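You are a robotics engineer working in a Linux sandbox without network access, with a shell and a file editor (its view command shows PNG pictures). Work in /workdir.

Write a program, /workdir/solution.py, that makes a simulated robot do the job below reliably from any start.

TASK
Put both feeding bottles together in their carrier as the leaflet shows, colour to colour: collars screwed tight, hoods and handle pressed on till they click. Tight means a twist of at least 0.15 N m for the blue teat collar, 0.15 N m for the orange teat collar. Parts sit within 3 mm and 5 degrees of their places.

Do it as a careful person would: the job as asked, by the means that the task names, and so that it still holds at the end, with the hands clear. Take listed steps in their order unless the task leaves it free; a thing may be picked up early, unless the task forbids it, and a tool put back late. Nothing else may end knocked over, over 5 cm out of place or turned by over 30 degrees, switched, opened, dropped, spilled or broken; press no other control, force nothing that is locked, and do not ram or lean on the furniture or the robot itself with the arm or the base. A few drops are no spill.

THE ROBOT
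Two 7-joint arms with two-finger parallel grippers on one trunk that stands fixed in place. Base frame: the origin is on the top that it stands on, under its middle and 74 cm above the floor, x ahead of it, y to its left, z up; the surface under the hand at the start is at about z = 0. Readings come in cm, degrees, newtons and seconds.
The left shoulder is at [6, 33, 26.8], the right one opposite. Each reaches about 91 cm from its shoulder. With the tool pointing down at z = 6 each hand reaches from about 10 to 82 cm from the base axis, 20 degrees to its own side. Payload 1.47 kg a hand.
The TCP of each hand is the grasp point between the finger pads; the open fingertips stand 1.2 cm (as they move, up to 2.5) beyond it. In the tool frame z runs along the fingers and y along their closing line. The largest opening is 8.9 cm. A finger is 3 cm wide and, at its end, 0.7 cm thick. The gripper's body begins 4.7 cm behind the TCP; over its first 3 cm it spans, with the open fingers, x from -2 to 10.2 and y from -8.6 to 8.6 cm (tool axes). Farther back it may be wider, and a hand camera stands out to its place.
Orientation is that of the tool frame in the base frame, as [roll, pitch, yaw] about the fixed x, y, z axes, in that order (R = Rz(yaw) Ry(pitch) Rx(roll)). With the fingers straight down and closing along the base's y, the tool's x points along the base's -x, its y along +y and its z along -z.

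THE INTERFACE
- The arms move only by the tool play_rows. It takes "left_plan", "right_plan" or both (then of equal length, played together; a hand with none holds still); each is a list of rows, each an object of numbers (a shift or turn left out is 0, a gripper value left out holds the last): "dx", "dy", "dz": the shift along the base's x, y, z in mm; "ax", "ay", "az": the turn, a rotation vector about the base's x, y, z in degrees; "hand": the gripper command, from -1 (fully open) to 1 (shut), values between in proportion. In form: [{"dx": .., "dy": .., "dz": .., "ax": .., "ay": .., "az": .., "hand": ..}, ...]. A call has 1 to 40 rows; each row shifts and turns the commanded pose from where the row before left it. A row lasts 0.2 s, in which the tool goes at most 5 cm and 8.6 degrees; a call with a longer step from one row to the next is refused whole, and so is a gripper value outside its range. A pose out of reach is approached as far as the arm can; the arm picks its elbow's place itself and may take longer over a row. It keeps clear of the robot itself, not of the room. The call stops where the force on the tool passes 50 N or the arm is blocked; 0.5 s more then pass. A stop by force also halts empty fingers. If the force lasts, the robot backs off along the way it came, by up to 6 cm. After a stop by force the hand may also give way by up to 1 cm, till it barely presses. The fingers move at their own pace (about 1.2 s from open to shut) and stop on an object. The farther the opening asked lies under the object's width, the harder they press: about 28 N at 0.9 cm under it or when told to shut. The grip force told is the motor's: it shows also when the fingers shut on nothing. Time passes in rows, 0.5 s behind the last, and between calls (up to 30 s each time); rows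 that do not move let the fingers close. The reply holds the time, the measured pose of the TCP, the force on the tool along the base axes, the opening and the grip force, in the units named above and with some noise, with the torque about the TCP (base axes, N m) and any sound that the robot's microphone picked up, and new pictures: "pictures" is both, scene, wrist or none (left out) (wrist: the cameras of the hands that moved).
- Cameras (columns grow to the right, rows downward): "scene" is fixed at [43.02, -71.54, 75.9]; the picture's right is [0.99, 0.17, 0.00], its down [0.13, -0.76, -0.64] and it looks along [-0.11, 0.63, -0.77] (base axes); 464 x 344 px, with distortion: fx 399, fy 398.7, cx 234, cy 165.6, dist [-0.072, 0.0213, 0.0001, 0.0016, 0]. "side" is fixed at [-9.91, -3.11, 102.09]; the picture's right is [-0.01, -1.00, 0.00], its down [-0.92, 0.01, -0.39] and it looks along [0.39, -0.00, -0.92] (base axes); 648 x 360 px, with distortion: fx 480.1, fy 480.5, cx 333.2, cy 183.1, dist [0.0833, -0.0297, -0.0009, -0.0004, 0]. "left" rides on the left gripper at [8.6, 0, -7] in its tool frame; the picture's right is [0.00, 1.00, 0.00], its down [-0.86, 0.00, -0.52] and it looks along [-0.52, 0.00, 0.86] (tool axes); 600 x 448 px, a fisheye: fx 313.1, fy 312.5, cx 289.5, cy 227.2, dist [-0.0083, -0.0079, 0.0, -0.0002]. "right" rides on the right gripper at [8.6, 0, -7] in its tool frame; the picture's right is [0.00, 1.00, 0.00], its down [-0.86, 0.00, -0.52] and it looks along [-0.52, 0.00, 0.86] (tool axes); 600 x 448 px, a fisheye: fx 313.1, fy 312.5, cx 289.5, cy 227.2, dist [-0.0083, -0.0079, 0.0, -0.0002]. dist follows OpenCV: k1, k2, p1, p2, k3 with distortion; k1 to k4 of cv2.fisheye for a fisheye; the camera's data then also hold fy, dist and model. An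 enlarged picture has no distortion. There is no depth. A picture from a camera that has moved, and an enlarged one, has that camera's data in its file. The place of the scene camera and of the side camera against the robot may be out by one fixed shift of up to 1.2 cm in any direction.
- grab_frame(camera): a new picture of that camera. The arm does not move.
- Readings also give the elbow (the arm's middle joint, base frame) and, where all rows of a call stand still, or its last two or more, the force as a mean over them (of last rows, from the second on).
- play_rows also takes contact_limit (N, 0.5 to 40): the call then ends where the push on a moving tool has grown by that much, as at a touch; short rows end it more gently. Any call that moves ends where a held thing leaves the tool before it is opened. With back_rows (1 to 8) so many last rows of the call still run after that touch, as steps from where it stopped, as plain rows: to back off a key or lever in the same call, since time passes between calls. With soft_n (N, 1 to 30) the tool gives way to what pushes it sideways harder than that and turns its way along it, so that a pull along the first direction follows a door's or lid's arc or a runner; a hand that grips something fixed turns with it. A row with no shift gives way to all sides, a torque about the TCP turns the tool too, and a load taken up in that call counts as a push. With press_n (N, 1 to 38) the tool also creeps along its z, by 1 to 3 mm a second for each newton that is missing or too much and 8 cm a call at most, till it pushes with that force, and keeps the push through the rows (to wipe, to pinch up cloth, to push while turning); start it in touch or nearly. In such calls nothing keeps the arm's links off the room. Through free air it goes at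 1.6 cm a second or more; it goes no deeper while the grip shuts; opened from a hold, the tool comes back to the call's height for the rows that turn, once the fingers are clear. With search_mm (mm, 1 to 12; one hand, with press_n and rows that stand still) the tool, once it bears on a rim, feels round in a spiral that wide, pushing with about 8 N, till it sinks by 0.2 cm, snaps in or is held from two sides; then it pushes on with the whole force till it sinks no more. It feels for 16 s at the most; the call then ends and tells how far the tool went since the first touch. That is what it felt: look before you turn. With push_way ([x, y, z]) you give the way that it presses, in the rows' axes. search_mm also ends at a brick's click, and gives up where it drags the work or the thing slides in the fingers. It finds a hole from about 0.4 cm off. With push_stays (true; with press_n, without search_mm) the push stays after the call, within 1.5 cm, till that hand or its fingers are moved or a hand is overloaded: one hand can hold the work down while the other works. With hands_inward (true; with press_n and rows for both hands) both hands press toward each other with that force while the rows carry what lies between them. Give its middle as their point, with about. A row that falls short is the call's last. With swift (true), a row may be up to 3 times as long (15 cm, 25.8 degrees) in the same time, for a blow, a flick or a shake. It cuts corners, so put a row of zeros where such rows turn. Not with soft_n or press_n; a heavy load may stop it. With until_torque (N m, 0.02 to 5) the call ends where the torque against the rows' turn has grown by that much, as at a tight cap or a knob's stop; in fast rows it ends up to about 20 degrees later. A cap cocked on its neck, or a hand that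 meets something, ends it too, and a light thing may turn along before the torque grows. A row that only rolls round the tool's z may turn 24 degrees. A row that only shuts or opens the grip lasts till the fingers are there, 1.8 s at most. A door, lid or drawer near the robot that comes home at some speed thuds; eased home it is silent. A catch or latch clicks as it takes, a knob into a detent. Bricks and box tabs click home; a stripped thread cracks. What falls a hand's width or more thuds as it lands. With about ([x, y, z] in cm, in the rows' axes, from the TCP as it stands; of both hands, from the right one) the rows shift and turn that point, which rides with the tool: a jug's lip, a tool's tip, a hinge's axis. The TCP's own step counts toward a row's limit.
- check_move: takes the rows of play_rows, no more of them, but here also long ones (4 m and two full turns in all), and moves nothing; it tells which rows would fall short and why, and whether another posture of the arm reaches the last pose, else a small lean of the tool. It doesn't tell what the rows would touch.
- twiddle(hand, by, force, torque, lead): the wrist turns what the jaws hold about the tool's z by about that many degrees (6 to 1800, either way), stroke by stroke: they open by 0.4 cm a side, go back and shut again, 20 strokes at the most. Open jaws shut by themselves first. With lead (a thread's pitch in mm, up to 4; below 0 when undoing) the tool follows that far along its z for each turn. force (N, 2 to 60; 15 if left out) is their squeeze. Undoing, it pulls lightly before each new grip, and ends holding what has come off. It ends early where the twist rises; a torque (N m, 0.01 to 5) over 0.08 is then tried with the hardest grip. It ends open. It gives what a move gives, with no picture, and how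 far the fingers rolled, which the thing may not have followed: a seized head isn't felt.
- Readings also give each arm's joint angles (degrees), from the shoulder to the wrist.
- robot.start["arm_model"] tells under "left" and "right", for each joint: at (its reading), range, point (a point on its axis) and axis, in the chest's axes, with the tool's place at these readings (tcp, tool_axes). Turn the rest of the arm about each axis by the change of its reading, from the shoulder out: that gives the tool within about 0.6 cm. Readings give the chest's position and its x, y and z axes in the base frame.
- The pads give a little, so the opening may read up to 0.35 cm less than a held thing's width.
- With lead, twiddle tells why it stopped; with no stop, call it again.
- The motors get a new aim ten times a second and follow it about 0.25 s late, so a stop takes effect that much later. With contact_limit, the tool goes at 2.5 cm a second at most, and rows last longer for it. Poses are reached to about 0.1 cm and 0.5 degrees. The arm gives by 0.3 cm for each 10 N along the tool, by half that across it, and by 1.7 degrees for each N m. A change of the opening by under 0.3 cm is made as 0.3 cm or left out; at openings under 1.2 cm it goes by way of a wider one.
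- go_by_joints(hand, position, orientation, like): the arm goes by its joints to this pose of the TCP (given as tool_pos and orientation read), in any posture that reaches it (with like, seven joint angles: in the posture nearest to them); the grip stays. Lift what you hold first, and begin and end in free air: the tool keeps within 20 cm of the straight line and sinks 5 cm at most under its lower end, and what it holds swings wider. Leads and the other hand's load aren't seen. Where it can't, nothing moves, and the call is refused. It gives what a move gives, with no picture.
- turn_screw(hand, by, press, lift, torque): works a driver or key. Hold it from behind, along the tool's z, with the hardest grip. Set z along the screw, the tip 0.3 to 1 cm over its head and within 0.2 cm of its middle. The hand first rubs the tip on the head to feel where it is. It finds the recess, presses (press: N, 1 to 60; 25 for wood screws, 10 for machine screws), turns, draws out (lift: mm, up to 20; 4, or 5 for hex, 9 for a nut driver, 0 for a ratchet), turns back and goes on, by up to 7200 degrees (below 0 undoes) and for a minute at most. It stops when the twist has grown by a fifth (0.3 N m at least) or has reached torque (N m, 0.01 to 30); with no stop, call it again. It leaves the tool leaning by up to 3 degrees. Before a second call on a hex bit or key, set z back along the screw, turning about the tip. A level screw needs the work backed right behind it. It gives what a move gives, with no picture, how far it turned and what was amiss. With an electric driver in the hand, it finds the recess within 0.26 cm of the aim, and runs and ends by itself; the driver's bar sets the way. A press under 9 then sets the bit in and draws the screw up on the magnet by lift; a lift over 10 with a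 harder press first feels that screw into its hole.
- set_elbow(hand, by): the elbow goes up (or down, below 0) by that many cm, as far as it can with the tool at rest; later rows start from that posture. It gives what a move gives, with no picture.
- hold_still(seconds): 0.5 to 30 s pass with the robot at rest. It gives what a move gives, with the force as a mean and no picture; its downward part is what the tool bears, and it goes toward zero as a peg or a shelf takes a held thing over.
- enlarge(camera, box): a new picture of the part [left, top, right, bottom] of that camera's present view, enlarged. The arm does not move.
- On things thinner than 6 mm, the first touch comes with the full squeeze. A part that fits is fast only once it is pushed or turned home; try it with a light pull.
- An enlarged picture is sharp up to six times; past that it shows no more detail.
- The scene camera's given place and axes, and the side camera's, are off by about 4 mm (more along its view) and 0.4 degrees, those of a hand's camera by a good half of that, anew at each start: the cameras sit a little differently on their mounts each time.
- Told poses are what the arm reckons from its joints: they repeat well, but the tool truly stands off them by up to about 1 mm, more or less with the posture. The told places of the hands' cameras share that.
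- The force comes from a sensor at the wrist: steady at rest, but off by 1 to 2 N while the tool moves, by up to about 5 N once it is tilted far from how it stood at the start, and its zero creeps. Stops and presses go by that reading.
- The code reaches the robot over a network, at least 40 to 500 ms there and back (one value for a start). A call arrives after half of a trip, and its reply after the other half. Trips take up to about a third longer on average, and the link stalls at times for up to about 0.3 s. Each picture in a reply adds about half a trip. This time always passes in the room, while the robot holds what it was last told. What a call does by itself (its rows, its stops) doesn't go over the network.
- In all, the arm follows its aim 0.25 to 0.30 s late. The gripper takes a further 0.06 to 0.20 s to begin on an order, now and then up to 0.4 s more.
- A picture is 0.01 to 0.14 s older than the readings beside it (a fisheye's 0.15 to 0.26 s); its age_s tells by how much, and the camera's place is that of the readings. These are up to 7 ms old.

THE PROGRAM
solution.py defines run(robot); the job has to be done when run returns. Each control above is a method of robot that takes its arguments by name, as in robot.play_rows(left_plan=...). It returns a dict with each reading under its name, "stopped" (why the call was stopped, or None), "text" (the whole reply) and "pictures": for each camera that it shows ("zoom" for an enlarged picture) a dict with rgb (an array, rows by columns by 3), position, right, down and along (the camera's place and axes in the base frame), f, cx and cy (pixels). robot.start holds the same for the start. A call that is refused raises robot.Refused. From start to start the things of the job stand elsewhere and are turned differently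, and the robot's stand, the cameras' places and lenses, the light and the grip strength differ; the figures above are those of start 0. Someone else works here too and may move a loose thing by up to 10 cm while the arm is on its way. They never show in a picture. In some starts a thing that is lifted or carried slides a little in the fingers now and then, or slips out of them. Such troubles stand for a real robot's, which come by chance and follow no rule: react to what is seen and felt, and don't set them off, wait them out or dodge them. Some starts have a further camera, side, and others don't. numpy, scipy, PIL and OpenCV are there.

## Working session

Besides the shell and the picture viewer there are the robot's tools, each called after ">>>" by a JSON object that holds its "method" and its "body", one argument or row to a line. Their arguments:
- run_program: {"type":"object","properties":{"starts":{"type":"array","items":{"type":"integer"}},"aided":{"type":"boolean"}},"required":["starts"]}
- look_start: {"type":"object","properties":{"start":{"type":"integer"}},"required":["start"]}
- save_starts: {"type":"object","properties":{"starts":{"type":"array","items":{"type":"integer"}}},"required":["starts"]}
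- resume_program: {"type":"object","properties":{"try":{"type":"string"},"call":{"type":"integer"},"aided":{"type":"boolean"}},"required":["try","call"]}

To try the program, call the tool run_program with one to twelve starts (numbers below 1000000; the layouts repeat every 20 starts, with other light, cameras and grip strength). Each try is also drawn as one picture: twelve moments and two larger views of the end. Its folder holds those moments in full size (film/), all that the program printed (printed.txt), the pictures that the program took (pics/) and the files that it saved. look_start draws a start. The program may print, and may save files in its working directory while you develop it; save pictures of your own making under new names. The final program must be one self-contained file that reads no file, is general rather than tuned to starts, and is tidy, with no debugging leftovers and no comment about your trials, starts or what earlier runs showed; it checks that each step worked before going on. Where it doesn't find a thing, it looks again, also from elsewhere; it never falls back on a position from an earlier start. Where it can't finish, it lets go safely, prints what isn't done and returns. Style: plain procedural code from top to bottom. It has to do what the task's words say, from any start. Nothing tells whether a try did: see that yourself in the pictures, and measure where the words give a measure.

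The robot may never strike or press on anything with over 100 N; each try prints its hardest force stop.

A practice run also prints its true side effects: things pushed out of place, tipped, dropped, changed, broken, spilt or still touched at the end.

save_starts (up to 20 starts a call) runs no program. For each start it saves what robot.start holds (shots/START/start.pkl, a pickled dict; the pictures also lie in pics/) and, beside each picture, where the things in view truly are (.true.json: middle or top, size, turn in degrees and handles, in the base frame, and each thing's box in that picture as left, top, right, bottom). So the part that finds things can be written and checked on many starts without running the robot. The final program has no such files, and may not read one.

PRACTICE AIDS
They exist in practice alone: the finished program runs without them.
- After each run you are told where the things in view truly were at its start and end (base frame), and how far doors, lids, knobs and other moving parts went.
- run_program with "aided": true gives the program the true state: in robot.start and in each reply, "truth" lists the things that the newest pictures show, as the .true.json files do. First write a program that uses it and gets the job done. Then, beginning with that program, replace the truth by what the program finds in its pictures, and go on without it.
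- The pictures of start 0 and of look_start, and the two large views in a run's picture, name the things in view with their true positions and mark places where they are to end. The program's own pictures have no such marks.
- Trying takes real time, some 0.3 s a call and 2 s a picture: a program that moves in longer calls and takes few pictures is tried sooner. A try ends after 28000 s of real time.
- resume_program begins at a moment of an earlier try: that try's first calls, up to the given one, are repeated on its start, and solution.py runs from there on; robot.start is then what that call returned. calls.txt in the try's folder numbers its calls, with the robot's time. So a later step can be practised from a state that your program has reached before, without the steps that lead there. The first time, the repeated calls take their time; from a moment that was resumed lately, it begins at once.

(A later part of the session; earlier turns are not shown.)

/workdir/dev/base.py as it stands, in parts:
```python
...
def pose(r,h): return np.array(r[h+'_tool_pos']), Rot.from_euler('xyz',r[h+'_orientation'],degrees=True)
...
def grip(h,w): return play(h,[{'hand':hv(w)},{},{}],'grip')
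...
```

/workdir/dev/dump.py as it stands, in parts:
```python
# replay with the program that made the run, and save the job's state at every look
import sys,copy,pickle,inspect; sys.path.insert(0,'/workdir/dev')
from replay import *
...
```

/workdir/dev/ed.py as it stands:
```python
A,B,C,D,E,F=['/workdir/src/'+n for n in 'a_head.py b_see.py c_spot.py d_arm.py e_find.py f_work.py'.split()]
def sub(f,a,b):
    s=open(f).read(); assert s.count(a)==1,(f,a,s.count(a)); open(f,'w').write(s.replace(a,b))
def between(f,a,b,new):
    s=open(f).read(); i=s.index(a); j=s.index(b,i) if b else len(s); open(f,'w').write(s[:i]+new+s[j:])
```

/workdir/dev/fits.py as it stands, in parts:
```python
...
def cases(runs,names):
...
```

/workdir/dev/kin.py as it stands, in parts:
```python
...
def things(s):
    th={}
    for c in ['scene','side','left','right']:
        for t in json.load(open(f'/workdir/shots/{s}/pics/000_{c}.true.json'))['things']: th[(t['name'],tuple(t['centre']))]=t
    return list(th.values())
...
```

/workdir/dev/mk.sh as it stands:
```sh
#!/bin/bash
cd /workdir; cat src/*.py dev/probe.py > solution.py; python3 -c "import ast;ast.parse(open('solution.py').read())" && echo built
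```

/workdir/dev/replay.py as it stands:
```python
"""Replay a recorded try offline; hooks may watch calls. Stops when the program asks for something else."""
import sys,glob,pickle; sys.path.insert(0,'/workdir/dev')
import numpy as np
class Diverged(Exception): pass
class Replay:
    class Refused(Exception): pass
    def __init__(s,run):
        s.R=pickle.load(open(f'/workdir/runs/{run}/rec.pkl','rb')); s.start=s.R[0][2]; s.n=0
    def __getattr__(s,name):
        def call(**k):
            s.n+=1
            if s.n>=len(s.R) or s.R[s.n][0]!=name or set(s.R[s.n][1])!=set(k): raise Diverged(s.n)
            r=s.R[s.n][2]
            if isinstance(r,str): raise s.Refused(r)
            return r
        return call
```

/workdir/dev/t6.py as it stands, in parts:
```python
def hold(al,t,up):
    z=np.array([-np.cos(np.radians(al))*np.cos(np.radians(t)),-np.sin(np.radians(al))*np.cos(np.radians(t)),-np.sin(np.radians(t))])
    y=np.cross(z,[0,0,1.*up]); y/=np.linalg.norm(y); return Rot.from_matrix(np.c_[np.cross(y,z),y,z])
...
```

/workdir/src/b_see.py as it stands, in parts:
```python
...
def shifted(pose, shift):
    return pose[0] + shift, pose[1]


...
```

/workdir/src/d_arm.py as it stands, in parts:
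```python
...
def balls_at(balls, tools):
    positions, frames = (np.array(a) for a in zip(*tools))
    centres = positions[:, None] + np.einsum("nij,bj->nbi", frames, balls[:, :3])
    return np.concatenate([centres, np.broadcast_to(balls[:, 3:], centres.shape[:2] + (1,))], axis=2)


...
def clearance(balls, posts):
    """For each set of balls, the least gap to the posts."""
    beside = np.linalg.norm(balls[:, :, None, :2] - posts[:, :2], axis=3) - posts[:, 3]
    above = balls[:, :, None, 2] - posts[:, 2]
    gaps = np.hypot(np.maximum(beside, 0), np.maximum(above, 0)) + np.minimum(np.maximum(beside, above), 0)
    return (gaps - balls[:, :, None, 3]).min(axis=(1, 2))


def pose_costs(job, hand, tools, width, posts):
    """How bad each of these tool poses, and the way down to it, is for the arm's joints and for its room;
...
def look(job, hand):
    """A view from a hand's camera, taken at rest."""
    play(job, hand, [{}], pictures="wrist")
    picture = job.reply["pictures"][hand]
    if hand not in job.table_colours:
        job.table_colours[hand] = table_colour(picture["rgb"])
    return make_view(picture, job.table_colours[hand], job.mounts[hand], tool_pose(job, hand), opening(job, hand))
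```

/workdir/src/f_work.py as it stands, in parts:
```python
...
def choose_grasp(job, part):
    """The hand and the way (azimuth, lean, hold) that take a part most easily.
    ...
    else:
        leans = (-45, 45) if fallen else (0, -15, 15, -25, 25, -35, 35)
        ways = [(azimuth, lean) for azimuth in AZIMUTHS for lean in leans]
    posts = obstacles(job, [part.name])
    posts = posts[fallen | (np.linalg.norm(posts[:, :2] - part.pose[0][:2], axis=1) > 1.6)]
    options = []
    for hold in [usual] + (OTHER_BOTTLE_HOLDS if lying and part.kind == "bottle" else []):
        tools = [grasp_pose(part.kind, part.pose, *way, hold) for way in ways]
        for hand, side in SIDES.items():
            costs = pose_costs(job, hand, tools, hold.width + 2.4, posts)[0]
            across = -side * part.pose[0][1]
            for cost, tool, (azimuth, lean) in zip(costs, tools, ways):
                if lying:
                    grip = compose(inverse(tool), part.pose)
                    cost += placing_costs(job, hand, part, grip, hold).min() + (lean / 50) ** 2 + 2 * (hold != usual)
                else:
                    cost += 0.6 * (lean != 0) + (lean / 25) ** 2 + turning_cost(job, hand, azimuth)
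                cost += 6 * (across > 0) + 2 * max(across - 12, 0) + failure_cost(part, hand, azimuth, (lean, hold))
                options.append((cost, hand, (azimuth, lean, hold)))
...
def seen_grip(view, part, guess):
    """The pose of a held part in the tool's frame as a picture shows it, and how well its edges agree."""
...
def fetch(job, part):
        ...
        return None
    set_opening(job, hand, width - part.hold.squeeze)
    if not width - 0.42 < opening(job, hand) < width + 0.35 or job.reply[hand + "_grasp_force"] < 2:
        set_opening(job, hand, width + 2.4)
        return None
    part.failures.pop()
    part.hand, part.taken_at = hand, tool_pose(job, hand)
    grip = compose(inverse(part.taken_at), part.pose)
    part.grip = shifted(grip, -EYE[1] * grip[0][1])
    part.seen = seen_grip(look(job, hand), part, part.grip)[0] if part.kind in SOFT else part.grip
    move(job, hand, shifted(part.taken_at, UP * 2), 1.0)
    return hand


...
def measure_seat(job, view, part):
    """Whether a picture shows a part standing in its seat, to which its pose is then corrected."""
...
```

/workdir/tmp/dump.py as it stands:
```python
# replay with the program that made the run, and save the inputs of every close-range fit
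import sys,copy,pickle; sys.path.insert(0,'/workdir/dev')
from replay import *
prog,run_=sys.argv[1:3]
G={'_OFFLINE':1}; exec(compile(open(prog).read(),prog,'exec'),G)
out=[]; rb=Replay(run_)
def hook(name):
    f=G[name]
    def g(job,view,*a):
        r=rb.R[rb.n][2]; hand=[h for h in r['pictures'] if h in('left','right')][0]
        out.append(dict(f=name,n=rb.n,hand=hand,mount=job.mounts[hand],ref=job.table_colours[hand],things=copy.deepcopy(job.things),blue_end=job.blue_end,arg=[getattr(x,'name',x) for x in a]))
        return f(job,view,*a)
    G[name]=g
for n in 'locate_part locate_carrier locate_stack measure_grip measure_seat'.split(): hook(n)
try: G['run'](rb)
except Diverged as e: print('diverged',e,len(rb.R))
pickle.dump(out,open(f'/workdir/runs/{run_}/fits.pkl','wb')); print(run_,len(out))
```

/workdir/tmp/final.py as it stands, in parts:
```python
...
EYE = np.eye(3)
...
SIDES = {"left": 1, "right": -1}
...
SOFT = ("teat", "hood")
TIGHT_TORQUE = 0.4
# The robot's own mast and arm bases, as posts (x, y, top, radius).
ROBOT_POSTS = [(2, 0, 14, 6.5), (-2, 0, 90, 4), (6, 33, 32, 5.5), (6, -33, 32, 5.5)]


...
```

View /workdir/tmp/m.png

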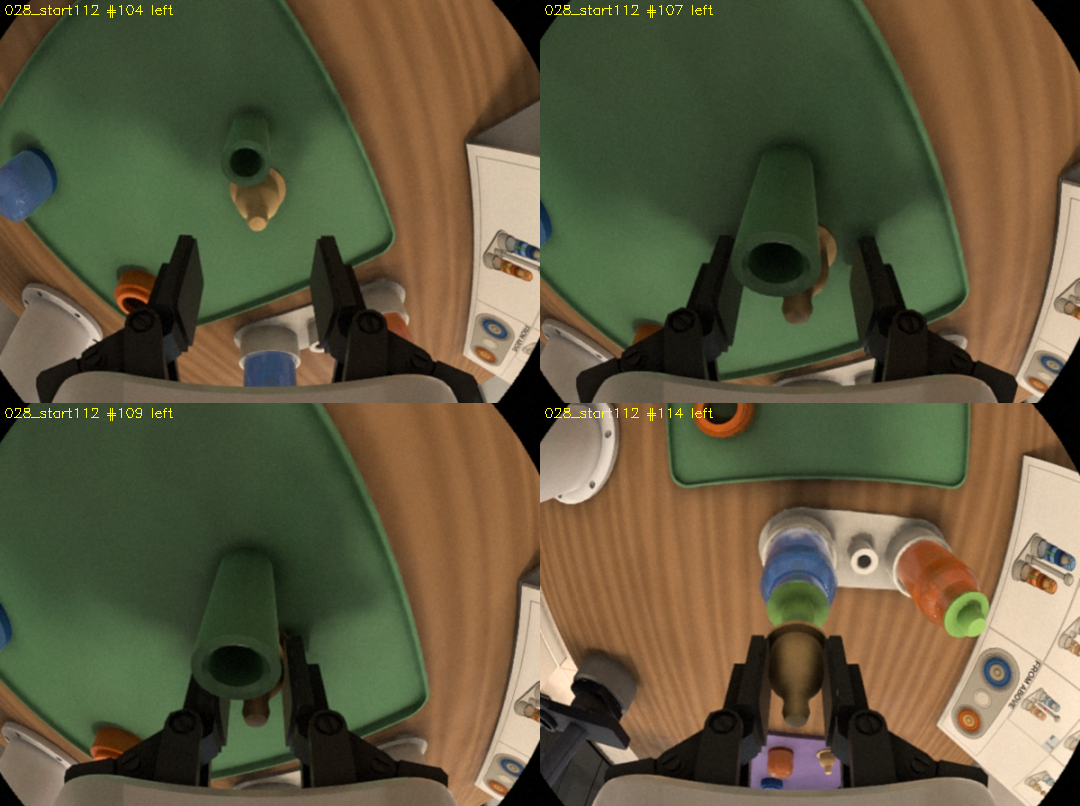

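```bash
cd /workdir && cat > tmp/e3.py <<'E'
import sys; sys.path.insert(0,'/workdir/dev')
from ed import *
sub(A,'''TIGHT_TORQUE = 0.4
''','''TIGHT_TORQUE = 0.4
# Balls (x, y, z, radius) in the tool frame along a hand camera's line of sight to the fingertips.
SIGHT_LINE = np.linspace((8.6, 0, -7, 0.3), (1.2, 0, 0.8, 0.8), 10)
''')
sub(F,'''        for hand, side in SIDES.items():
            costs = pose_costs(job, hand, tools, hold.width + 2.4, posts)[0]
''','''        hidden = clearance(balls_at(SIGHT_LINE, tools), posts) < 0
        for hand, side in SIDES.items():
            costs = pose_costs(job, hand, tools, hold.width + 2.4, posts)[0] + 2 * hidden
''')
sub(F,'''    part.grip = shifted(grip, -EYE[1] * grip[0][1])
    part.seen = seen_grip(look(job, hand), part, part.grip)[0] if part.kind in SOFT else part.grip
''','''    part.grip = part.seen = shifted(grip, -EYE[1] * grip[0][1])
    if part.kind in SOFT:
        seen, support = seen_grip(look(job, hand), part, part.grip)
        if support > 0.4:
            part.seen = seen
''')
E
python3 tmp/e3.py && dev/mk.sh; grep -h "seen_grip(.* \(teat\|hood\)" runs/02[78]_*/log.txt | sed -E 's/.*seen_grip\(\w+ (\w+).*,([0-9.]+)\) *$/\1 \2/' | sort | awk '{a[$1]=a[$1]" "$2} END{for(k in a) print k, substr(a[k],1,120)}'; cat dev/fits.py | head -40; cat dev/dump.py | head -40
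```

```text
built
teat  0.20 0.57 0.57 0.58 0.58 0.60 0.63 0.63 0.64 0.64 0.64 0.64 0.65 0.67 0.67 0.68 0.68 0.69 0.70 0.71 0.71 0.72 0.72 0.72
hood  0.63 0.64 0.67 0.67 0.69 0.70 0.71 0.72 0.72 0.73 0.73 0.74 0.74 0.75 0.75 0.76 0.76 0.76 0.76 0.76 0.77 0.77 0.77 0.78
from vis import *
import copy
_NAMES = {'bottle': 'feeding bottle', 'vent': 'vent tube', 'teat': 'teat', 'collar': 'teat collar', 'hood': 'bottle hood', 'handle': 'carrier handle', 'carrier': 'bottle carrier'}
def truth_of(truth,t,pose=None):
    pose=pose or t.pose
    mid=on_axis(pose,1.7 if t.kind=='carrier' else SHAPES[t.kind]['height']/2)
    c=[x for x in truth if x['name'] in (_NAMES[t.kind],t.colour+' '+_NAMES[t.kind])]
    if not c: return None,None
    x=min(c,key=lambda x:np.linalg.norm(mid-x['centre'])); return mid-x['centre'],x
def cases(runs,names):
    for run in runs:
        R=rec_of(run)
        for c in pickle.load(open(f'/workdir/runs/{run}/fits.pkl','rb')):
            if c['f'] not in names: continue
            r=R[c['n']][2]; h=c['hand']; p=r['pictures'][h]
            v=make_view(p,c['ref'],c['mount'],tool_of(r,h),r[h+'_grip_width']); v.update(p=p,hand=h,n=c['n'],truth=r.get('truth'),run=run)
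            job=new_job(SimpleNamespace(start=R[0][2])); fresh=job.things
            job.fixtures=c.get('fixtures',job.fixtures); job.edges=c.get('edges',job.edges); job.things=c['things']; job.blue_end=c['blue_end']; job.reply=r
            for k,t in job.things.items():
                for a,b in vars(fresh[k]).items():
                    if not hasattr(t,a): setattr(t,a,b)
            yield c,job,v
R18=[f'018_start{s}' for s in (0,2,3,4,5,6)]
# replay with the program that made the run, and save the job's state at every look
import sys,copy,pickle,inspect; sys.path.insert(0,'/workdir/dev')
from replay import *
for run_ in sys.argv[1:]:
    prog=f'/workdir/runs/{run_}/solution.py'
    G={'_OFFLINE':1}; exec(compile(open(prog).read(),prog,'exec'),G)
    out=[]; rb=Replay(run_); f=G['look']
    def g(job,hand):
        v=f(job,hand); fr=inspect.currentframe().f_back; name=fr.f_code.co_name
        if name=='face_carrier': fr=fr.f_back
        t=fr.f_locals.get('part') or fr.f_locals.get('thing')
        out.append(dict(f=name,n=rb.n,hand=hand,mount=job.mounts[hand],ref=job.table_colours[hand],things=copy.deepcopy(job.things),blue_end=job.blue_end,arg=[getattr(t,'name',None)],fixtures=job.fixtures,edges=job.edges))
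        return v
    G['look']=g
    try: G['run'](rb)
    except Diverged as e: print('diverged',e,len(rb.R))
    pickle.dump(out,open(f'/workdir/runs/{run_}/fits.pkl','wb')); print(run_,len(out))
```

```bash
cd /workdir && export OMP_NUM_THREADS=1 && (python3 dev/dump.py 028_start112 028_start115 028_start118 & python3 dev/dump.py 027_start103 027_start104 027_start109; wait) 2>&1 | tail -6 && cat > tmp/t50.py <<'E'
import sys; sys.path.insert(0,'/workdir/dev')
from fits import *
import vis
S=vis.SIGHT_LINE
for run in sys.argv[1:]:
    seen=set(); out=[]
    for c,job,v in cases([run],['fetch']):
        t=job.things[c['arg'][0]]
        key=(t.name,tuple(np.round(t.pose[0]/3)))
        if key in seen or t.grip is not None: continue
        seen.add(key); t.failures=[]
        vis.SIGHT_LINE=S; a=choose_grasp(job,t)
        vis.SIGHT_LINE=S*(0,0,0,0)+(0,0,-60,0); b=choose_grasp(job,t)
        if a!=b: out.append((t.name,b[0][0],b[1][:2],a[0][0],a[1][:2]))
    print(run,len(seen),str(out).replace('np.int64',''))
E
python3 tmp/t50.py 028_start112 028_start115 028_start118 027_start103 027_start104 027_start109
```

```text
_pickle.PicklingError: Can't pickle <class '__main__.Hold'>: attribute lookup Hold on __main__ failed
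Traceback (most recent call last):
  File "/workdir/dev/dump.py", line 17, in <module>
    pickle.dump(out,open(f'/workdir/runs/{run_}/fits.pkl','wb')); print(run_,len(out))
    ~~~~~~~~~~~^^^^^^^^^^^^^^^^^^^^^^^^^^^^^^^^^^^^^^^^^^^^^^^^^
_pickle.PicklingError: Can't pickle <class '__main__.Hold'>: attribute lookup Hold on __main__ failedTraceback (most recent call last):
  File "/workdir/tmp/t50.py", line 7, in <module>
    for c,job,v in cases([run],['fetch']):
                   ~~~~~^^^^^^^^^^^^^^^^^
  File "/workdir/dev/fits.py", line 13, in cases
    for c in pickle.load(open(f'/workdir/runs/{run}/fits.pkl','rb')):
             ~~~~~~~~~~~^^^^^^^^^^^^^^^^^^^^^^^^^^^^^^^^^^^^^^^^^^^^
EOFError: Ran out of input
```

```bash
cd /workdir && export OMP_NUM_THREADS=1 && sed -i "s/    pickle.dump(out,open/    for c in out:\n        for t in c['things'].values(): t.hold=t.hold and tuple(t.hold); t.failures=[]\n    pickle.dump(out,open/" dev/dump.py && sed -i "s/^            yield c,job,v/            for t in job.things.values(): t.hold=t.hold and Hold(*t.hold)\n            yield c,job,v/" dev/fits.py && (python3 dev/dump.py 028_start112 028_start115 028_start118 & python3 dev/dump.py 027_start103 027_start104 027_start109; wait) 2>&1 | tail -6; python3 tmp/t50.py 028_start112 028_start115 028_start118 027_start103 027_start104 027_start109
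```

```text
028_start112 74
028_start115 72
028_start118 73
027_start103 73
027_start104 74
027_start109 74
028_start112 12 [('blue teat', 'l', ((60), 0), 'l', ((250), 0))]
028_start115 11 []
028_start118 14 []
027_start103 12 []
027_start104 12 []
027_start109 13 []
```

>>> {"method": "run_program", "body": {
  "starts": [122,123,124,125,126,127,128,129,130,131,132,133]
}}

```text
start 122: the program ran to its end; ended at 726 s after 351 calls; force stops 0; side effects: none; picture: runs/029_start122/film.png
truly, at the start (base frame, cm): bottle carrier middle [38.8, -2.5, 1.7], turned -22.0 degrees; blue feeding bottle middle [34.7, 41.8, 5.7], turned -63.0 degrees; vent tube middle [39.2, 35.1, 4.6], turned 117.0 degrees; teat middle [35.6, 24.4, 2.5], turned 117.0 degrees; orange feeding bottle middle [33.3, -38.4, 5.7], turned -102.0 degrees; vent tube middle [42.8, -32.1, 4.6], turned 78.0 degrees; teat middle [36.5, -22.7, 2.5], turned 78.0 degrees; blue teat collar middle [25.7, -35.8, 1.6], turned 78.0 degrees; blue bottle hood middle [21.8, 34.2, 2.7], turned 117.0 degrees; orange teat collar middle [28.0, 21.7, 1.6], turned 117.0 degrees; orange bottle hood middle [28.5, -22.1, 2.7], turned 78.0 degrees; carrier handle middle [41.0, -40.5, 9.7], turned 78.0 degrees; bottle leaflet middle [62.5, 1.0, 13.3], turned -90.0 degrees; green drying tray middle [32.0, 31.5, 3.0], turned -63.0 degrees; purple drying tray middle [34.9, -30.5, 3.0], turned -102.0 degrees
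truly, at the end (base frame, cm): bottle carrier middle [39.0, -2.4, 1.7], turned -24.0 degrees; blue feeding bottle middle [33.8, -0.2, 5.8], turned -79.0 degrees; vent tube middle [33.8, -0.1, 8.8], turned 175.0 degrees; teat middle [33.8, -0.1, 13.4], turned 115.0 degrees; orange feeding bottle middle [44.1, -4.7, 5.8], turned -94.0 degrees; vent tube middle [44.2, -4.7, 8.8], turned 76.0 degrees; teat middle [44.1, -4.8, 13.4], turned 73.0 degrees; blue teat collar middle [33.8, -0.2, 11.1], turned -83.0 degrees; blue bottle hood middle [33.8, -0.2, 14.1], turned 176.0 degrees; orange teat collar middle [44.1, -4.7, 11.1], turned -102.0 degrees; orange bottle hood middle [44.1, -4.7, 14.1], turned 78.0 degrees; carrier handle middle [39.0, -2.4, 10.5], turned 139.0 degrees; green drying tray middle [32.0, 31.6, 3.0], turned -63.0 degrees; purple drying tray middle [34.9, -30.5, 3.0], turned -102.0 degrees

start 123: the program ran to its end; ended at 703 s after 353 calls; force stops 0; side effects: none; picture: runs/029_start123/film.png
truly, at the start (base frame, cm): bottle carrier middle [32.4, 13.3, 1.7], turned -4.0 degrees; blue feeding bottle middle [39.2, 55.8, 5.7], turned -78.0 degrees; vent tube middle [41.8, 48.2, 4.6], turned 102.0 degrees; teat middle [35.6, 38.7, 2.5], turned 102.0 degrees; orange feeding bottle middle [32.9, -28.9, 5.7], turned -91.0 degrees; vent tube middle [41.0, -21.1, 4.6], turned 89.0 degrees; teat middle [33.1, -12.9, 2.5], turned 89.0 degrees; blue teat collar middle [24.9, -27.8, 1.6], turned 89.0 degrees; blue bottle hood middle [24.7, 51.8, 2.7], turned 102.0 degrees; orange teat collar middle [27.6, 38.1, 1.6], turned 102.0 degrees; orange bottle hood middle [25.1, -13.8, 2.7], turned 89.0 degrees; carrier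 handle middle [40.9, -29.6, 9.7], turned 89.0 degrees; bottle leaflet middle [62.4, 12.6, 13.3], turned -89.0 degrees; green drying tray middle [34.0, 46.6, 3.0], turned -78.0 degrees; purple drying tray middle [33.0, -20.9, 3.0], turned -91.0 degrees
truly, at the end (base frame, cm): bottle carrier middle [32.7, 13.4, 1.7], turned -6.0 degrees; blue feeding bottle middle [27.2, 13.9, 5.8], turned -77.0 degrees; teat middle [27.1, 13.9, 13.4], turned 134.0 degrees; orange feeding bottle middle [38.4, 12.8, 5.8], turned 174.0 degrees; vent tube middle [38.4, 12.8, 8.8], turned 86.0 degrees; teat middle [38.4, 12.8, 13.4], turned 84.0 degrees; blue teat collar middle [27.2, 13.9, 11.1], turned -168.0 degrees; blue bottle hood middle [27.2, 13.9, 14.2], turned -179.0 degrees; orange teat collar middle [38.4, 12.8, 11.1], turned -101.0 degrees; orange bottle hood middle [38.4, 12.8, 14.1], turned 92.0 degrees; carrier handle middle [32.7, 13.4, 10.5], turned 169.0 degrees; green drying tray middle [34.0, 46.5, 3.0], turned -78.0 degrees; purple drying tray middle [33.0, -21.0, 3.0], turned -91.0 degrees

start 124: the program ran to its end; ended at 717 s after 358 calls; force stops 0; side effects: none; picture: runs/029_start124/film.png
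truly, at the start (base frame, cm): bottle carrier middle [24.5, 5.6, 1.7], turned 125.0 degrees; blue feeding bottle middle [38.1, 40.9, 5.7], turned -100.0 degrees; vent tube middle [37.8, 32.8, 4.6], turned 80.0 degrees; teat middle [28.6, 26.3, 2.5], turned 80.0 degrees; orange feeding bottle middle [29.2, -41.8, 5.7], turned -81.0 degrees; vent tube middle [35.9, -32.7, 4.6], turned 99.0 degrees; teat middle [26.8, -26.0, 2.5], turned 99.0 degrees; blue teat collar middle [21.2, -42.0, 1.6], turned 99.0 degrees; blue bottle hood middle [23.2, 42.4, 2.7], turned 80.0 degrees; orange teat collar middle [20.9, 28.6, 1.6], turned 80.0 degrees; orange bottle hood middle [19.1, -28.2, 2.7], turned 99.0 degrees; carrier handle middle [37.2, -41.1, 9.7], turned 99.0 degrees; bottle leaflet middle [57.5, 1.0, 13.3], turned -90.0 degrees; green drying tray middle [29.9, 34.2, 3.0], turned -100.0 degrees; purple drying tray middle [28.0, -33.9, 3.0], turned -81.0 degrees
truly, at the end (base frame, cm): bottle carrier middle [25.1, 5.6, 1.7], turned 121.0 degrees; blue feeding bottle middle [22.2, 10.3, 5.8], turned -120.0 degrees; vent tube middle [22.3, 10.3, 8.8], turned 101.0 degrees; teat middle [22.3, 10.3, 13.4], turned 95.0 degrees; orange feeding bottle middle [28.0, 0.8, 5.8], turned 35.0 degrees; vent tube middle [28.0, 0.7, 8.8], turned 131.0 degrees; teat middle [28.0, 0.8, 13.4], turned 92.0 degrees; blue teat collar middle [22.2, 10.3, 11.1], turned -60.0 degrees; blue bottle hood middle [22.2, 10.3, 14.1], turned 108.0 degrees; orange teat collar middle [28.0, 0.8, 11.1], turned -125.0 degrees; orange bottle hood middle [28.0, 0.8, 14.1], turned 100.0 degrees; carrier handle middle [25.1, 5.6, 10.5], turned 128.0 degrees; green drying tray middle [29.9, 34.1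, 3.0], turned -100.0 degrees; purple drying tray middle [28.0, -33.9, 3.0], turned -81.0 degrees

start 125: the program ran to its end; ended at 795 s after 354 calls; force stops 0; side effects: none; picture: runs/029_start125/film.png
truly, at the start (base frame, cm): bottle carrier middle [38.7, -7.9, 1.7], turned -29.0 degrees; blue feeding bottle middle [44.1, 36.9, 5.7], turned -99.0 degrees; vent tube middle [43.8, 28.8, 4.6], turned 81.0 degrees; teat middle [34.7, 22.1, 2.5], turned 81.0 degrees; orange feeding bottle middle [32.5, -43.9, 5.7], turned -99.0 degrees; vent tube middle [41.6, -37.3, 4.6], turned 81.0 degrees; teat middle [35.0, -28.1, 2.5], turned 81.0 degrees; blue teat collar middle [24.7, -41.6, 1.6], turned 81.0 degrees; blue bottle hood middle [29.1, 38.2, 2.7], turned 81.0 degrees; orange teat collar middle [27.0, 24.3, 1.6], turned 81.0 degrees; orange bottle hood middle [27.0, -27.8, 2.7], turned 81.0 degrees; carrier handle middle [40.3, -45.7, 9.7], turned 81.0 degrees; bottle leaflet middle [62.5, -4.0, 13.3], turned -90.0 degrees; green drying tray middle [35.9, 30.0, 3.0], turned -99.0 degrees; purple drying tray middle [33.7, -36.0, 3.0], turned -99.0 degrees
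truly, at the end (base frame, cm): bottle carrier middle [39.4, -8.1, 1.7], turned -33.0 degrees; blue feeding bottle middle [34.7, -5.1, 5.8], turned -101.0 degrees; vent tube middle [34.8, -5.1, 8.8], turned 131.0 degrees; teat middle [34.8, -5.1, 13.4], turned 113.0 degrees; orange feeding bottle middle [44.1, -11.2, 5.8], turned 2.0 degrees; teat middle [44.1, -11.2, 13.4], turned 83.0 degrees; blue teat collar middle [34.7, -5.1, 11.1], turned 161.0 degrees; blue bottle hood middle [34.7, -5.1, 14.1], turned 141.0 degrees; orange teat collar middle [44.1, -11.2, 11.1], turned -114.0 degrees; orange bottle hood middle [44.1, -11.2, 14.2], turned 80.0 degrees; carrier handle middle [39.4, -8.1, 10.5], turned 141.0 degrees; purple drying tray middle [33.7, -36.0, 3.0], turned -99.0 degrees; green drying tray middle [35.9, 30.0, 3.0], turned -99.0 degrees

start 126: the program ran to its end; ended at 771 s after 359 calls; force stops 0; side effects: none; picture: runs/029_start126/film.png
truly, at the start (base frame, cm): bottle carrier middle [31.7, 2.6, 1.7], turned -22.0 degrees; blue feeding bottle middle [41.7, 37.2, 5.7], turned -104.0 degrees; vent tube middle [40.8, 29.2, 4.6], turned 76.0 degrees; teat middle [31.1, 23.3, 2.5], turned 76.0 degrees; orange feeding bottle middle [32.1, -33.8, 5.7], turned -88.0 degrees; vent tube middle [39.8, -25.5, 4.6], turned 92.0 degrees; teat middle [31.5, -17.8, 2.5], turned 92.0 degrees; blue teat collar middle [24.1, -33.0, 1.6], turned 92.0 degrees; blue bottle hood middle [26.8, 39.8, 2.7], turned 76.0 degrees; orange teat collar middle [23.6, 26.2, 1.6], turned 76.0 degrees; orange bottle hood middle [23.6, -19.1, 2.7], turned 92.0 degrees; carrier handle middle [40.1, -34.0, 9.7], turned 92.0 degrees; green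 drying tray middle [33.0, 31.1, 3.0], turned -104.0 degrees; bottle leaflet middle [61.3, 4.2, 13.3], turned -88.0 degrees; purple drying tray middle [31.8, -25.8, 3.0], turned -88.0 degrees
truly, at the end (base frame, cm): bottle carrier middle [32.7, 3.2, 1.7], turned -27.0 degrees; blue feeding bottle middle [27.8, 5.8, 5.8], turned -112.0 degrees; vent tube middle [27.8, 5.8, 8.8], turned 131.0 degrees; teat middle [27.9, 5.8, 13.4], turned 79.0 degrees; orange feeding bottle middle [37.8, 0.7, 5.8], turned -6.0 degrees; vent tube middle [37.8, 0.7, 8.8], turned 77.0 degrees; teat middle [37.8, 0.7, 13.4], turned 76.0 degrees; blue teat collar middle [27.8, 5.8, 11.1], turned -21.0 degrees; blue bottle hood middle [27.9, 5.8, 14.2], turned 137.0 degrees; orange teat collar middle [37.8, 0.7, 11.1], turned -138.0 degrees; orange bottle hood middle [37.8, 0.8, 14.2], turned 92.0 degrees; carrier handle middle [32.7, 3.2, 10.5], turned 152.0 degrees; green drying tray middle [33.0, 31.1, 3.0], turned -104.0 degrees; purple drying tray middle [31.8, -25.8, 3.0], turned -88.0 degrees

start 127: the program ran to its end; ended at 682 s after 362 calls; force stops 0; side effects: none; picture: runs/029_start127/film.png
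truly, at the start (base frame, cm): bottle carrier middle [27.7, 1.2, 1.7], turned 86.0 degrees; blue feeding bottle middle [38.0, 48.5, 5.7], turned -98.0 degrees; vent tube middle [37.9, 40.5, 4.6], turned 82.0 degrees; teat middle [28.8, 33.7, 2.5], turned 82.0 degrees; orange feeding bottle middle [27.8, -32.7, 5.7], turned -92.0 degrees; vent tube middle [36.1, -25.0, 4.6], turned 88.0 degrees; teat middle [28.4, -16.7, 2.5], turned 88.0 degrees; blue teat collar middle [19.8, -31.3, 1.6], turned 88.0 degrees; blue bottle hood middle [23.0, 49.7, 2.7], turned 82.0 degrees; orange teat collar middle [21.0, 35.8, 1.6], turned 82.0 degrees; orange bottle hood middle [20.4, -17.3, 2.7], turned 88.0 degrees; carrier handle middle [35.8, -33.5, 9.7], turned 88.0 degrees; bottle leaflet middle [56.0, 1.9, 13.3], turned -91.0 degrees; green drying tray middle [29.9, 41.6, 3.0], turned -98.0 degrees; purple drying tray middle [28.1, -24.7, 3.0], turned -92.0 degrees
truly, at the end (base frame, cm): bottle carrier middle [28.0, 1.3, 1.7], turned 85.0 degrees; blue feeding bottle middle [28.5, 6.9, 5.8], turned -169.0 degrees; teat middle [28.6, 7.0, 13.4], turned 68.0 degrees; orange feeding bottle middle [27.5, -4.3, 5.8], turned -7.0 degrees; vent tube middle [27.5, -4.3, 8.8], turned 146.0 degrees; teat middle [27.5, -4.3, 13.4], turned 72.0 degrees; blue teat collar middle [28.5, 6.9, 11.1], turned -122.0 degrees; blue bottle hood middle [28.6, 6.9, 14.2], turned 88.0 degrees; orange teat collar middle [27.5, -4.3, 11.1], turned -139.0 degrees; orange bottle hood middle [27.5, -4.3, 14.2], turned 57.0 degrees; carrier handle middle [28.0, 1.3, 10.5], turned 88.0 degrees; green drying tray middle [29.9, 41.6, 3.0], turned -98.0 degrees; purple drying tray middle [28.1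, -24.7, 3.0], turned -92.0 degrees

start 128: the program ran to its end; ended at 686 s after 361 calls; force stops 0; side effects: none; picture: runs/029_start128/film.png
truly, at the start (base frame, cm): bottle carrier middle [27.8, 9.7, 1.7], turned 95.0 degrees; blue feeding bottle middle [43.4, 45.4, 5.7], turned -102.0 degrees; vent tube middle [42.8, 37.3, 4.6], turned 78.0 degrees; teat middle [33.3, 31.1, 2.5], turned 78.0 degrees; orange feeding bottle middle [36.6, -31.1, 5.7], turned -73.0 degrees; vent tube middle [41.9, -21.1, 4.6], turned 107.0 degrees; teat middle [31.9, -15.8, 2.5], turned 107.0 degrees; blue teat collar middle [28.6, -32.5, 1.6], turned 107.0 degrees; blue bottle hood middle [28.5, 47.5, 2.7], turned 78.0 degrees; orange teat collar middle [25.7, 33.8, 1.6], turned 78.0 degrees; orange bottle hood middle [24.5, -19.1, 2.7], turned 107.0 degrees; carrier handle middle [44.4, -29.2, 9.7], turned 107.0 degrees; bottle leaflet middle [62.5, 6.0, 13.3], turned -90.0 degrees; green drying tray middle [34.9, 39.0, 3.0], turned -102.0 degrees; purple drying tray middle [34.2, -23.4, 3.0], turned -73.0 degrees
truly, at the end (base frame, cm): bottle carrier middle [27.9, 10.1, 1.7], turned 93.0 degrees; blue feeding bottle middle [27.6, 15.7, 5.8], turned -150.0 degrees; vent tube middle [27.6, 15.7, 8.8], turned 80.0 degrees; teat middle [27.6, 15.7, 13.4], turned 78.0 degrees; orange feeding bottle middle [28.2, 4.6, 5.8], turned 12.0 degrees; vent tube middle [28.2, 4.6, 8.8], turned 137.0 degrees; teat middle [28.2, 4.6, 13.4], turned 108.0 degrees; blue teat collar middle [27.6, 15.7, 11.1], turned -80.0 degrees; blue bottle hood middle [27.6, 15.7, 14.1], turned 78.0 degrees; orange teat collar middle [28.2, 4.6, 11.1], turned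 -148.0 degrees; orange bottle hood middle [28.2, 4.6, 14.1], turned 106.0 degrees; carrier handle middle [27.9, 10.1, 10.5], turned 107.0 degrees; green drying tray middle [34.9, 39.0, 3.0], turned -102.0 degrees; purple drying tray middle [34.2, -23.4, 3.0], turned -73.0 degrees

start 129: the program ran to its end; ended at 771 s after 359 calls; force stops 0; side effects: none; picture: runs/029_start129/film.png
truly, at the start (base frame, cm): bottle carrier middle [28.9, 6.8, 1.7], turned 139.0 degrees; blue feeding bottle middle [35.1, 43.1, 5.7], turned -89.0 degrees; vent tube middle [36.2, 35.1, 4.6], turned 91.0 degrees; teat middle [28.3, 27.0, 2.5], turned 91.0 degrees; orange feeding bottle middle [28.0, -40.6, 5.7], turned -96.0 degrees; vent tube middle [36.8, -33.5, 4.6], turned 84.0 degrees; teat middle [29.7, -24.7, 2.5], turned 84.0 degrees; blue teat collar middle [20.1, -38.7, 1.6], turned 84.0 degrees; blue bottle hood middle [20.1, 41.8, 2.7], turned 91.0 degrees; orange teat collar middle [20.3, 27.8, 1.6], turned 91.0 degrees; orange bottle hood middle [21.6, -24.8, 2.7], turned 84.0 degrees; carrier handle middle [35.9, -41.9, 9.7], turned 84.0 degrees; bottle leaflet middle [55.8, 7.8, 13.3], turned -86.0 degrees; green drying tray middle [28.2, 35.0, 3.0], turned -89.0 degrees; purple drying tray middle [28.8, -32.6, 3.0], turned -96.0 degrees
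truly, at the end (base frame, cm): bottle carrier middle [29.7, 7.0, 1.7], turned 139.0 degrees; blue feeding bottle middle [25.5, 10.6, 5.8], turned -99.0 degrees; vent tube middle [25.5, 10.7, 8.8], turned 133.0 degrees; teat middle [25.5, 10.6, 13.4], turned 116.0 degrees; orange feeding bottle middle [34.0, 3.3, 5.8], turned 9.0 degrees; vent tube middle [34.0, 3.3, 8.8], turned 71.0 degrees; teat middle [34.0, 3.3, 13.4], turned 69.0 degrees; blue teat collar middle [25.5, 10.6, 11.1], turned 147.0 degrees; blue bottle hood middle [25.5, 10.6, 14.1], turned 124.0 degrees; orange teat collar middle [34.0, 3.3, 11.1], turned -117.0 degrees; orange bottle hood middle [34.0, 3.3, 14.1], turned 85.0 degrees; carrier handle middle [29.7, 7.0, 10.5], turned 124.0 degrees; green drying tray middle [28.2, 35.0, 3.0], turned -89.0 degrees; purple drying tray middle [28.8, -32.6, 3.0], turned -96.0 degrees

start 130: the program ran to its end; ended at 722 s after 349 calls; force stops 0; side effects: none; picture: runs/029_start130/film.png
truly, at the start (base frame, cm): bottle carrier middle [30.4, -2.4, 1.7], turned -37.0 degrees; blue feeding bottle middle [42.3, 38.5, 5.7], turned -94.0 degrees; vent tube middle [42.7, 30.4, 4.6], turned 86.0 degrees; teat middle [34.2, 23.0, 2.5], turned 86.0 degrees; orange feeding bottle middle [34.2, -37.3, 5.7], turned -80.0 degrees; vent tube middle [40.7, -28.0, 4.6], turned 100.0 degrees; teat middle [31.5, -21.5, 2.5], turned 100.0 degrees; blue teat collar middle [26.1, -37.7, 1.6], turned 100.0 degrees; blue bottle hood middle [27.2, 38.5, 2.7], turned 86.0 degrees; orange teat collar middle [26.3, 24.5, 1.6], turned 86.0 degrees; orange bottle hood middle [23.7, -23.9, 2.7], turned 100.0 degrees; carrier handle middle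 [42.2, -36.4, 9.7], turned 100.0 degrees; bottle leaflet middle [60.6, -7.5, 13.3], turned -93.0 degrees; purple drying tray middle [32.8, -29.4, 3.0], turned -80.0 degrees; green drying tray middle [34.7, 31.0, 3.0], turned -94.0 degrees
truly, at the end (base frame, cm): bottle carrier middle [30.8, -2.4, 1.7], turned -37.0 degrees; blue feeding bottle middle [26.3, 1.0, 5.8], turned -94.0 degrees; teat middle [26.3, 1.0, 13.4], turned 99.0 degrees; orange feeding bottle middle [35.3, -5.7, 5.8], turned -34.0 degrees; vent tube middle [35.3, -5.8, 8.8], turned 105.0 degrees; teat middle [35.3, -5.7, 13.4], turned 88.0 degrees; blue teat collar middle [26.3, 1.0, 11.1], turned -36.0 degrees; blue bottle hood middle [26.3, 1.0, 14.1], turned 136.0 degrees; orange teat collar middle [35.3, -5.7, 11.1], turned -127.0 degrees; orange bottle hood middle [35.3, -5.7, 14.1], turned 100.0 degrees; carrier handle middle [30.8, -2.4, 10.5], turned 150.0 degrees; green drying tray middle [34.7, 31.0, 3.0], turned -94.0 degrees; purple drying tray middle [32.8, -29.4, 3.0], turned -80.0 degrees

start 131: the program ran to its end; ended at 742 s after 359 calls; force stops 0; side effects: none; picture: runs/029_start131/film.png
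truly, at the start (base frame, cm): bottle carrier middle [33.6, 2.4, 1.7], turned 95.0 degrees; blue feeding bottle middle [40.6, 41.0, 5.7], turned -96.0 degrees; vent tube middle [40.8, 33.0, 4.6], turned 84.0 degrees; teat middle [32.0, 25.9, 2.5], turned 84.0 degrees; orange feeding bottle middle [32.2, -39.4, 5.7], turned -95.0 degrees; vent tube middle [40.9, -32.1, 4.6], turned 85.0 degrees; teat middle [33.6, -23.4, 2.5], turned 85.0 degrees; blue teat collar middle [24.3, -37.7, 1.6], turned 85.0 degrees; blue bottle hood middle [25.6, 41.6, 2.7], turned 84.0 degrees; orange teat collar middle [24.1, 27.7, 1.6], turned 84.0 degrees; orange bottle hood middle [25.6, -23.7, 2.7], turned 85.0 degrees; carrier handle middle [40.1, -40.6, 9.7], turned 85.0 degrees; green drying tray middle [32.8, 33.8, 3.0], turned -96.0 degrees; bottle leaflet middle [60.7, 3.6, 13.3], turned -89.0 degrees; purple drying tray middle [32.9, -31.4, 3.0], turned -95.0 degrees
truly, at the end (base frame, cm): bottle carrier middle [34.6, 2.5, 1.7], turned 92.0 degrees; blue feeding bottle middle [34.3, 8.0, 5.8], turned -137.0 degrees; vent tube middle [34.4, 8.1, 8.8], turned 75.0 degrees; teat middle [34.4, 8.0, 13.4], turned 74.0 degrees; orange feeding bottle middle [34.8, -3.1, 5.8], turned -4.0 degrees; vent tube middle [34.8, -3.1, 8.8], turned 33.0 degrees; teat middle [34.8, -3.1, 13.4], turned 62.0 degrees; blue teat collar middle [34.3, 8.0, 11.1], turned -122.0 degrees; blue bottle hood middle [34.3, 8.0, 14.1], turned 84.0 degrees; orange teat collar middle [34.8, -3.1, 11.1], turned -132.0 degrees; orange bottle hood middle [34.8, -3.1, 14.1], turned 79.0 degrees; carrier handle middle [34.6, 2.5, 10.5], turned 84.0 degrees; green drying tray middle [32.8, 33.8, 3.0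], turned -96.0 degrees; purple drying tray middle [32.9, -31.4, 3.0], turned -95.0 degrees

start 132: the program ran to its end; ended at 803 s after 357 calls; force stops 0; side effects: none; picture: runs/029_start132/film.png
truly, at the start (base frame, cm): bottle carrier middle [35.3, 19.7, 1.7], turned 178.0 degrees; blue feeding bottle middle [38.2, 48.2, 5.7], turned -88.0 degrees; vent tube middle [39.4, 40.2, 4.6], turned 92.0 degrees; teat middle [31.6, 32.0, 2.5], turned 92.0 degrees; orange feeding bottle middle [31.9, -32.2, 5.7], turned -100.0 degrees; vent tube middle [41.2, -25.8, 4.6], turned 80.0 degrees; teat middle [34.8, -16.5, 2.5], turned 80.0 degrees; blue teat collar middle [24.2, -29.8, 1.6], turned 80.0 degrees; blue bottle hood middle [23.2, 46.7, 2.7], turned 92.0 degrees; orange teat collar middle [23.6, 32.8, 1.6], turned 92.0 degrees; orange bottle hood middle [26.7, -16.0, 2.7], turned 80.0 degrees; carrier handle middle [39.6, -34.2, 9.7], turned 80.0 degrees; bottle leaflet middle [62.6, 11.4, 13.3], turned -90.0 degrees; green drying tray middle [31.4, 40.0, 3.0], turned -88.0 degrees; purple drying tray middle [33.3, -24.3, 3.0], turned -100.0 degrees
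truly, at the end (base frame, cm): bottle carrier middle [35.8, 20.4, 1.7], turned 175.0 degrees; blue feeding bottle middle [30.3, 20.9, 5.8], turned -82.0 degrees; vent tube middle [30.3, 20.9, 8.8], turned -172.0 degrees; teat middle [30.3, 20.9, 13.4], turned 162.0 degrees; orange feeding bottle middle [41.4, 19.9, 5.8], turned 7.0 degrees; vent tube middle [41.5, 20.0, 8.8], turned 74.0 degrees; teat middle [41.4, 20.0, 13.4], turned 74.0 degrees; blue teat collar middle [30.3, 20.9, 11.1], turned -32.0 degrees; blue bottle hood middle [30.3, 20.9, 14.1], turned 151.0 degrees; orange teat collar middle [41.4, 19.9, 11.1], turned -109.0 degrees; orange bottle hood middle [41.4, 19.9, 14.2], turned 79.0 degrees; carrier handle middle [35.8, 20.4, 10.5], turned 159.0 degrees; green drying tray middle [31.4, 40.0, 3.0], turned -88.0 degrees; purple drying tray middle [33.3, -24.3, 3.0], turned -100.0 degrees

start 133: the program ran to its end; ended at 856 s after 354 calls; force stops 0; side effects: none; picture: runs/029_start133/film.png
truly, at the start (base frame, cm): bottle carrier middle [23.6, 3.0, 1.7], turned -166.0 degrees; blue feeding bottle middle [35.7, 39.8, 5.7], turned -86.0 degrees; vent tube middle [37.3, 31.9, 4.6], turned 94.0 degrees; teat middle [30.0, 23.3, 2.5], turned 94.0 degrees; orange feeding bottle middle [28.8, -39.4, 5.7], turned -101.0 degrees; vent tube middle [38.2, -33.2, 4.6], turned 79.0 degrees; teat middle [32.0, -23.8, 2.5], turned 79.0 degrees; blue teat collar middle [21.2, -36.9, 1.6], turned 79.0 degrees; blue bottle hood middle [20.8, 37.7, 2.7], turned 94.0 degrees; orange teat collar middle [21.9, 23.7, 1.6], turned 94.0 degrees; orange bottle hood middle [23.9, -23.2, 2.7], turned 79.0 degrees; carrier handle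 middle [36.6, -41.5, 9.7], turned 79.0 degrees; bottle leaflet middle [57.5, 1.0, 13.3], turned -90.0 degrees; green drying tray middle [29.3, 31.3, 3.0], turned -86.0 degrees; purple drying tray middle [30.4, -31.6, 3.0], turned -101.0 degrees
truly, at the end (base frame, cm): bottle carrier middle [23.8, 3.2, 1.7], turned -167.0 degrees; blue feeding bottle middle [29.3, 4.4, 5.8], turned -44.0 degrees; vent tube middle [29.2, 4.3, 8.8], turned 92.0 degrees; teat middle [29.3, 4.3, 13.4], turned 94.0 degrees; orange feeding bottle middle [18.3, 2.0, 5.8], turned -102.0 degrees; vent tube middle [18.3, 2.0, 8.8], turned 88.0 degrees; teat middle [18.3, 2.0, 13.4], turned 18.0 degrees; blue teat collar middle [29.3, 4.4, 11.1], turned -130.0 degrees; blue bottle hood middle [29.3, 4.3, 14.2], turned 94.0 degrees; orange teat collar middle [18.3, 2.0, 11.1], turned -174.0 degrees; orange bottle hood middle [18.3, 2.0, 14.1], turned 154.0 degrees; carrier handle middle [23.8, 3.2, 10.5], turned 78.0 degrees; purple drying tray middle [30.3, -31.6, 3.0], turned -101.0 degrees; green drying tray middle [29.3, 31.3, 3.0], turned -86.0 degrees
```

```bash
cd /workdir; python3 dev/summ.py 029; cat runs/029_start*/printed.txt | head; mkdir -p old/src029 && cp src/*.py old/src029/; grep -c "measure_seat(.* vent) -> True" runs/029_start*/log.txt | tr '\n' ' '
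```

```text
029_start122 fetches 11 #112:search | #133:search | twist 0.42 | twist 0.66 | real 1518 cpu 30
029_start123 fetches 11 #112:search | #133:search | twist 0.40 | twist 0.40 | real 1508 cpu 33
029_start124 fetches 11 #111:search | #132:search | twist 0.53 | #216:search | twist 0.61 | real 1586 cpu 32
029_start125 fetches 11 #111:search | #132:search | twist 0.54 | #216:search | twist 0.53 | real 1702 cpu 33
029_start126 fetches 12 #99:= locate_part(blue teat) -> False | #99:reloc | #118:search | #139:search | #159:search | twist 0.53 | #225:search | twist 0.49 | real 1635 cpu 32
029_start127 fetches 11 #111:search | #132:search | twist 0.42 | twist 0.45 | #290:slid blue hood 0.37 | real 1535 cpu 36
029_start128 fetches 11 #112:search | #133:search | twist 0.43 | twist 0.46 | real 1472 cpu 30
029_start129 fetches 12 #111:search | #119:= locate_part(orange teat) -> False | #119:reloc | #137:search | #156:search | twist 0.49 | #222:search | twist 0.52 | real 1656 cpu 33
029_start130 fetches 11 #111:search | twist 0.52 | twist 0.58 | real 1461 cpu 30
029_start131 fetches 11 #112:search | #135:search | twist 0.52 | #220:search | twist 0.46 | real 1694 cpu 31
029_start132 fetches 11 #109:slid blue teat 0.74 | #114:search | #135:search | twist 0.58 | twist 0.43 | #340:slid handle 0.43 | real 1586 cpu 33
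029_start133 fetches 11 #34:slid blue bottle 0.38 | #36:slid blue bottle 0.97 | #114:search | twist 0.40 | twist 0.56 | #311:slid orange hood 0.61 | real 1696 cpu 32
runs/029_start122/log.txt:2 runs/029_start123/log.txt:2 runs/029_start124/log.txt:2 runs/029_start125/log.txt:2 runs/029_start126/log.txt:2 runs/029_start127/log.txt:2 runs/029_start128/log.txt:2 runs/029_start129/log.txt:2 runs/029_start130/log.txt:2 runs/029_start131/log.txt:2 runs/029_start132/log.txt:2 runs/029_start133/log.txt:2 
```

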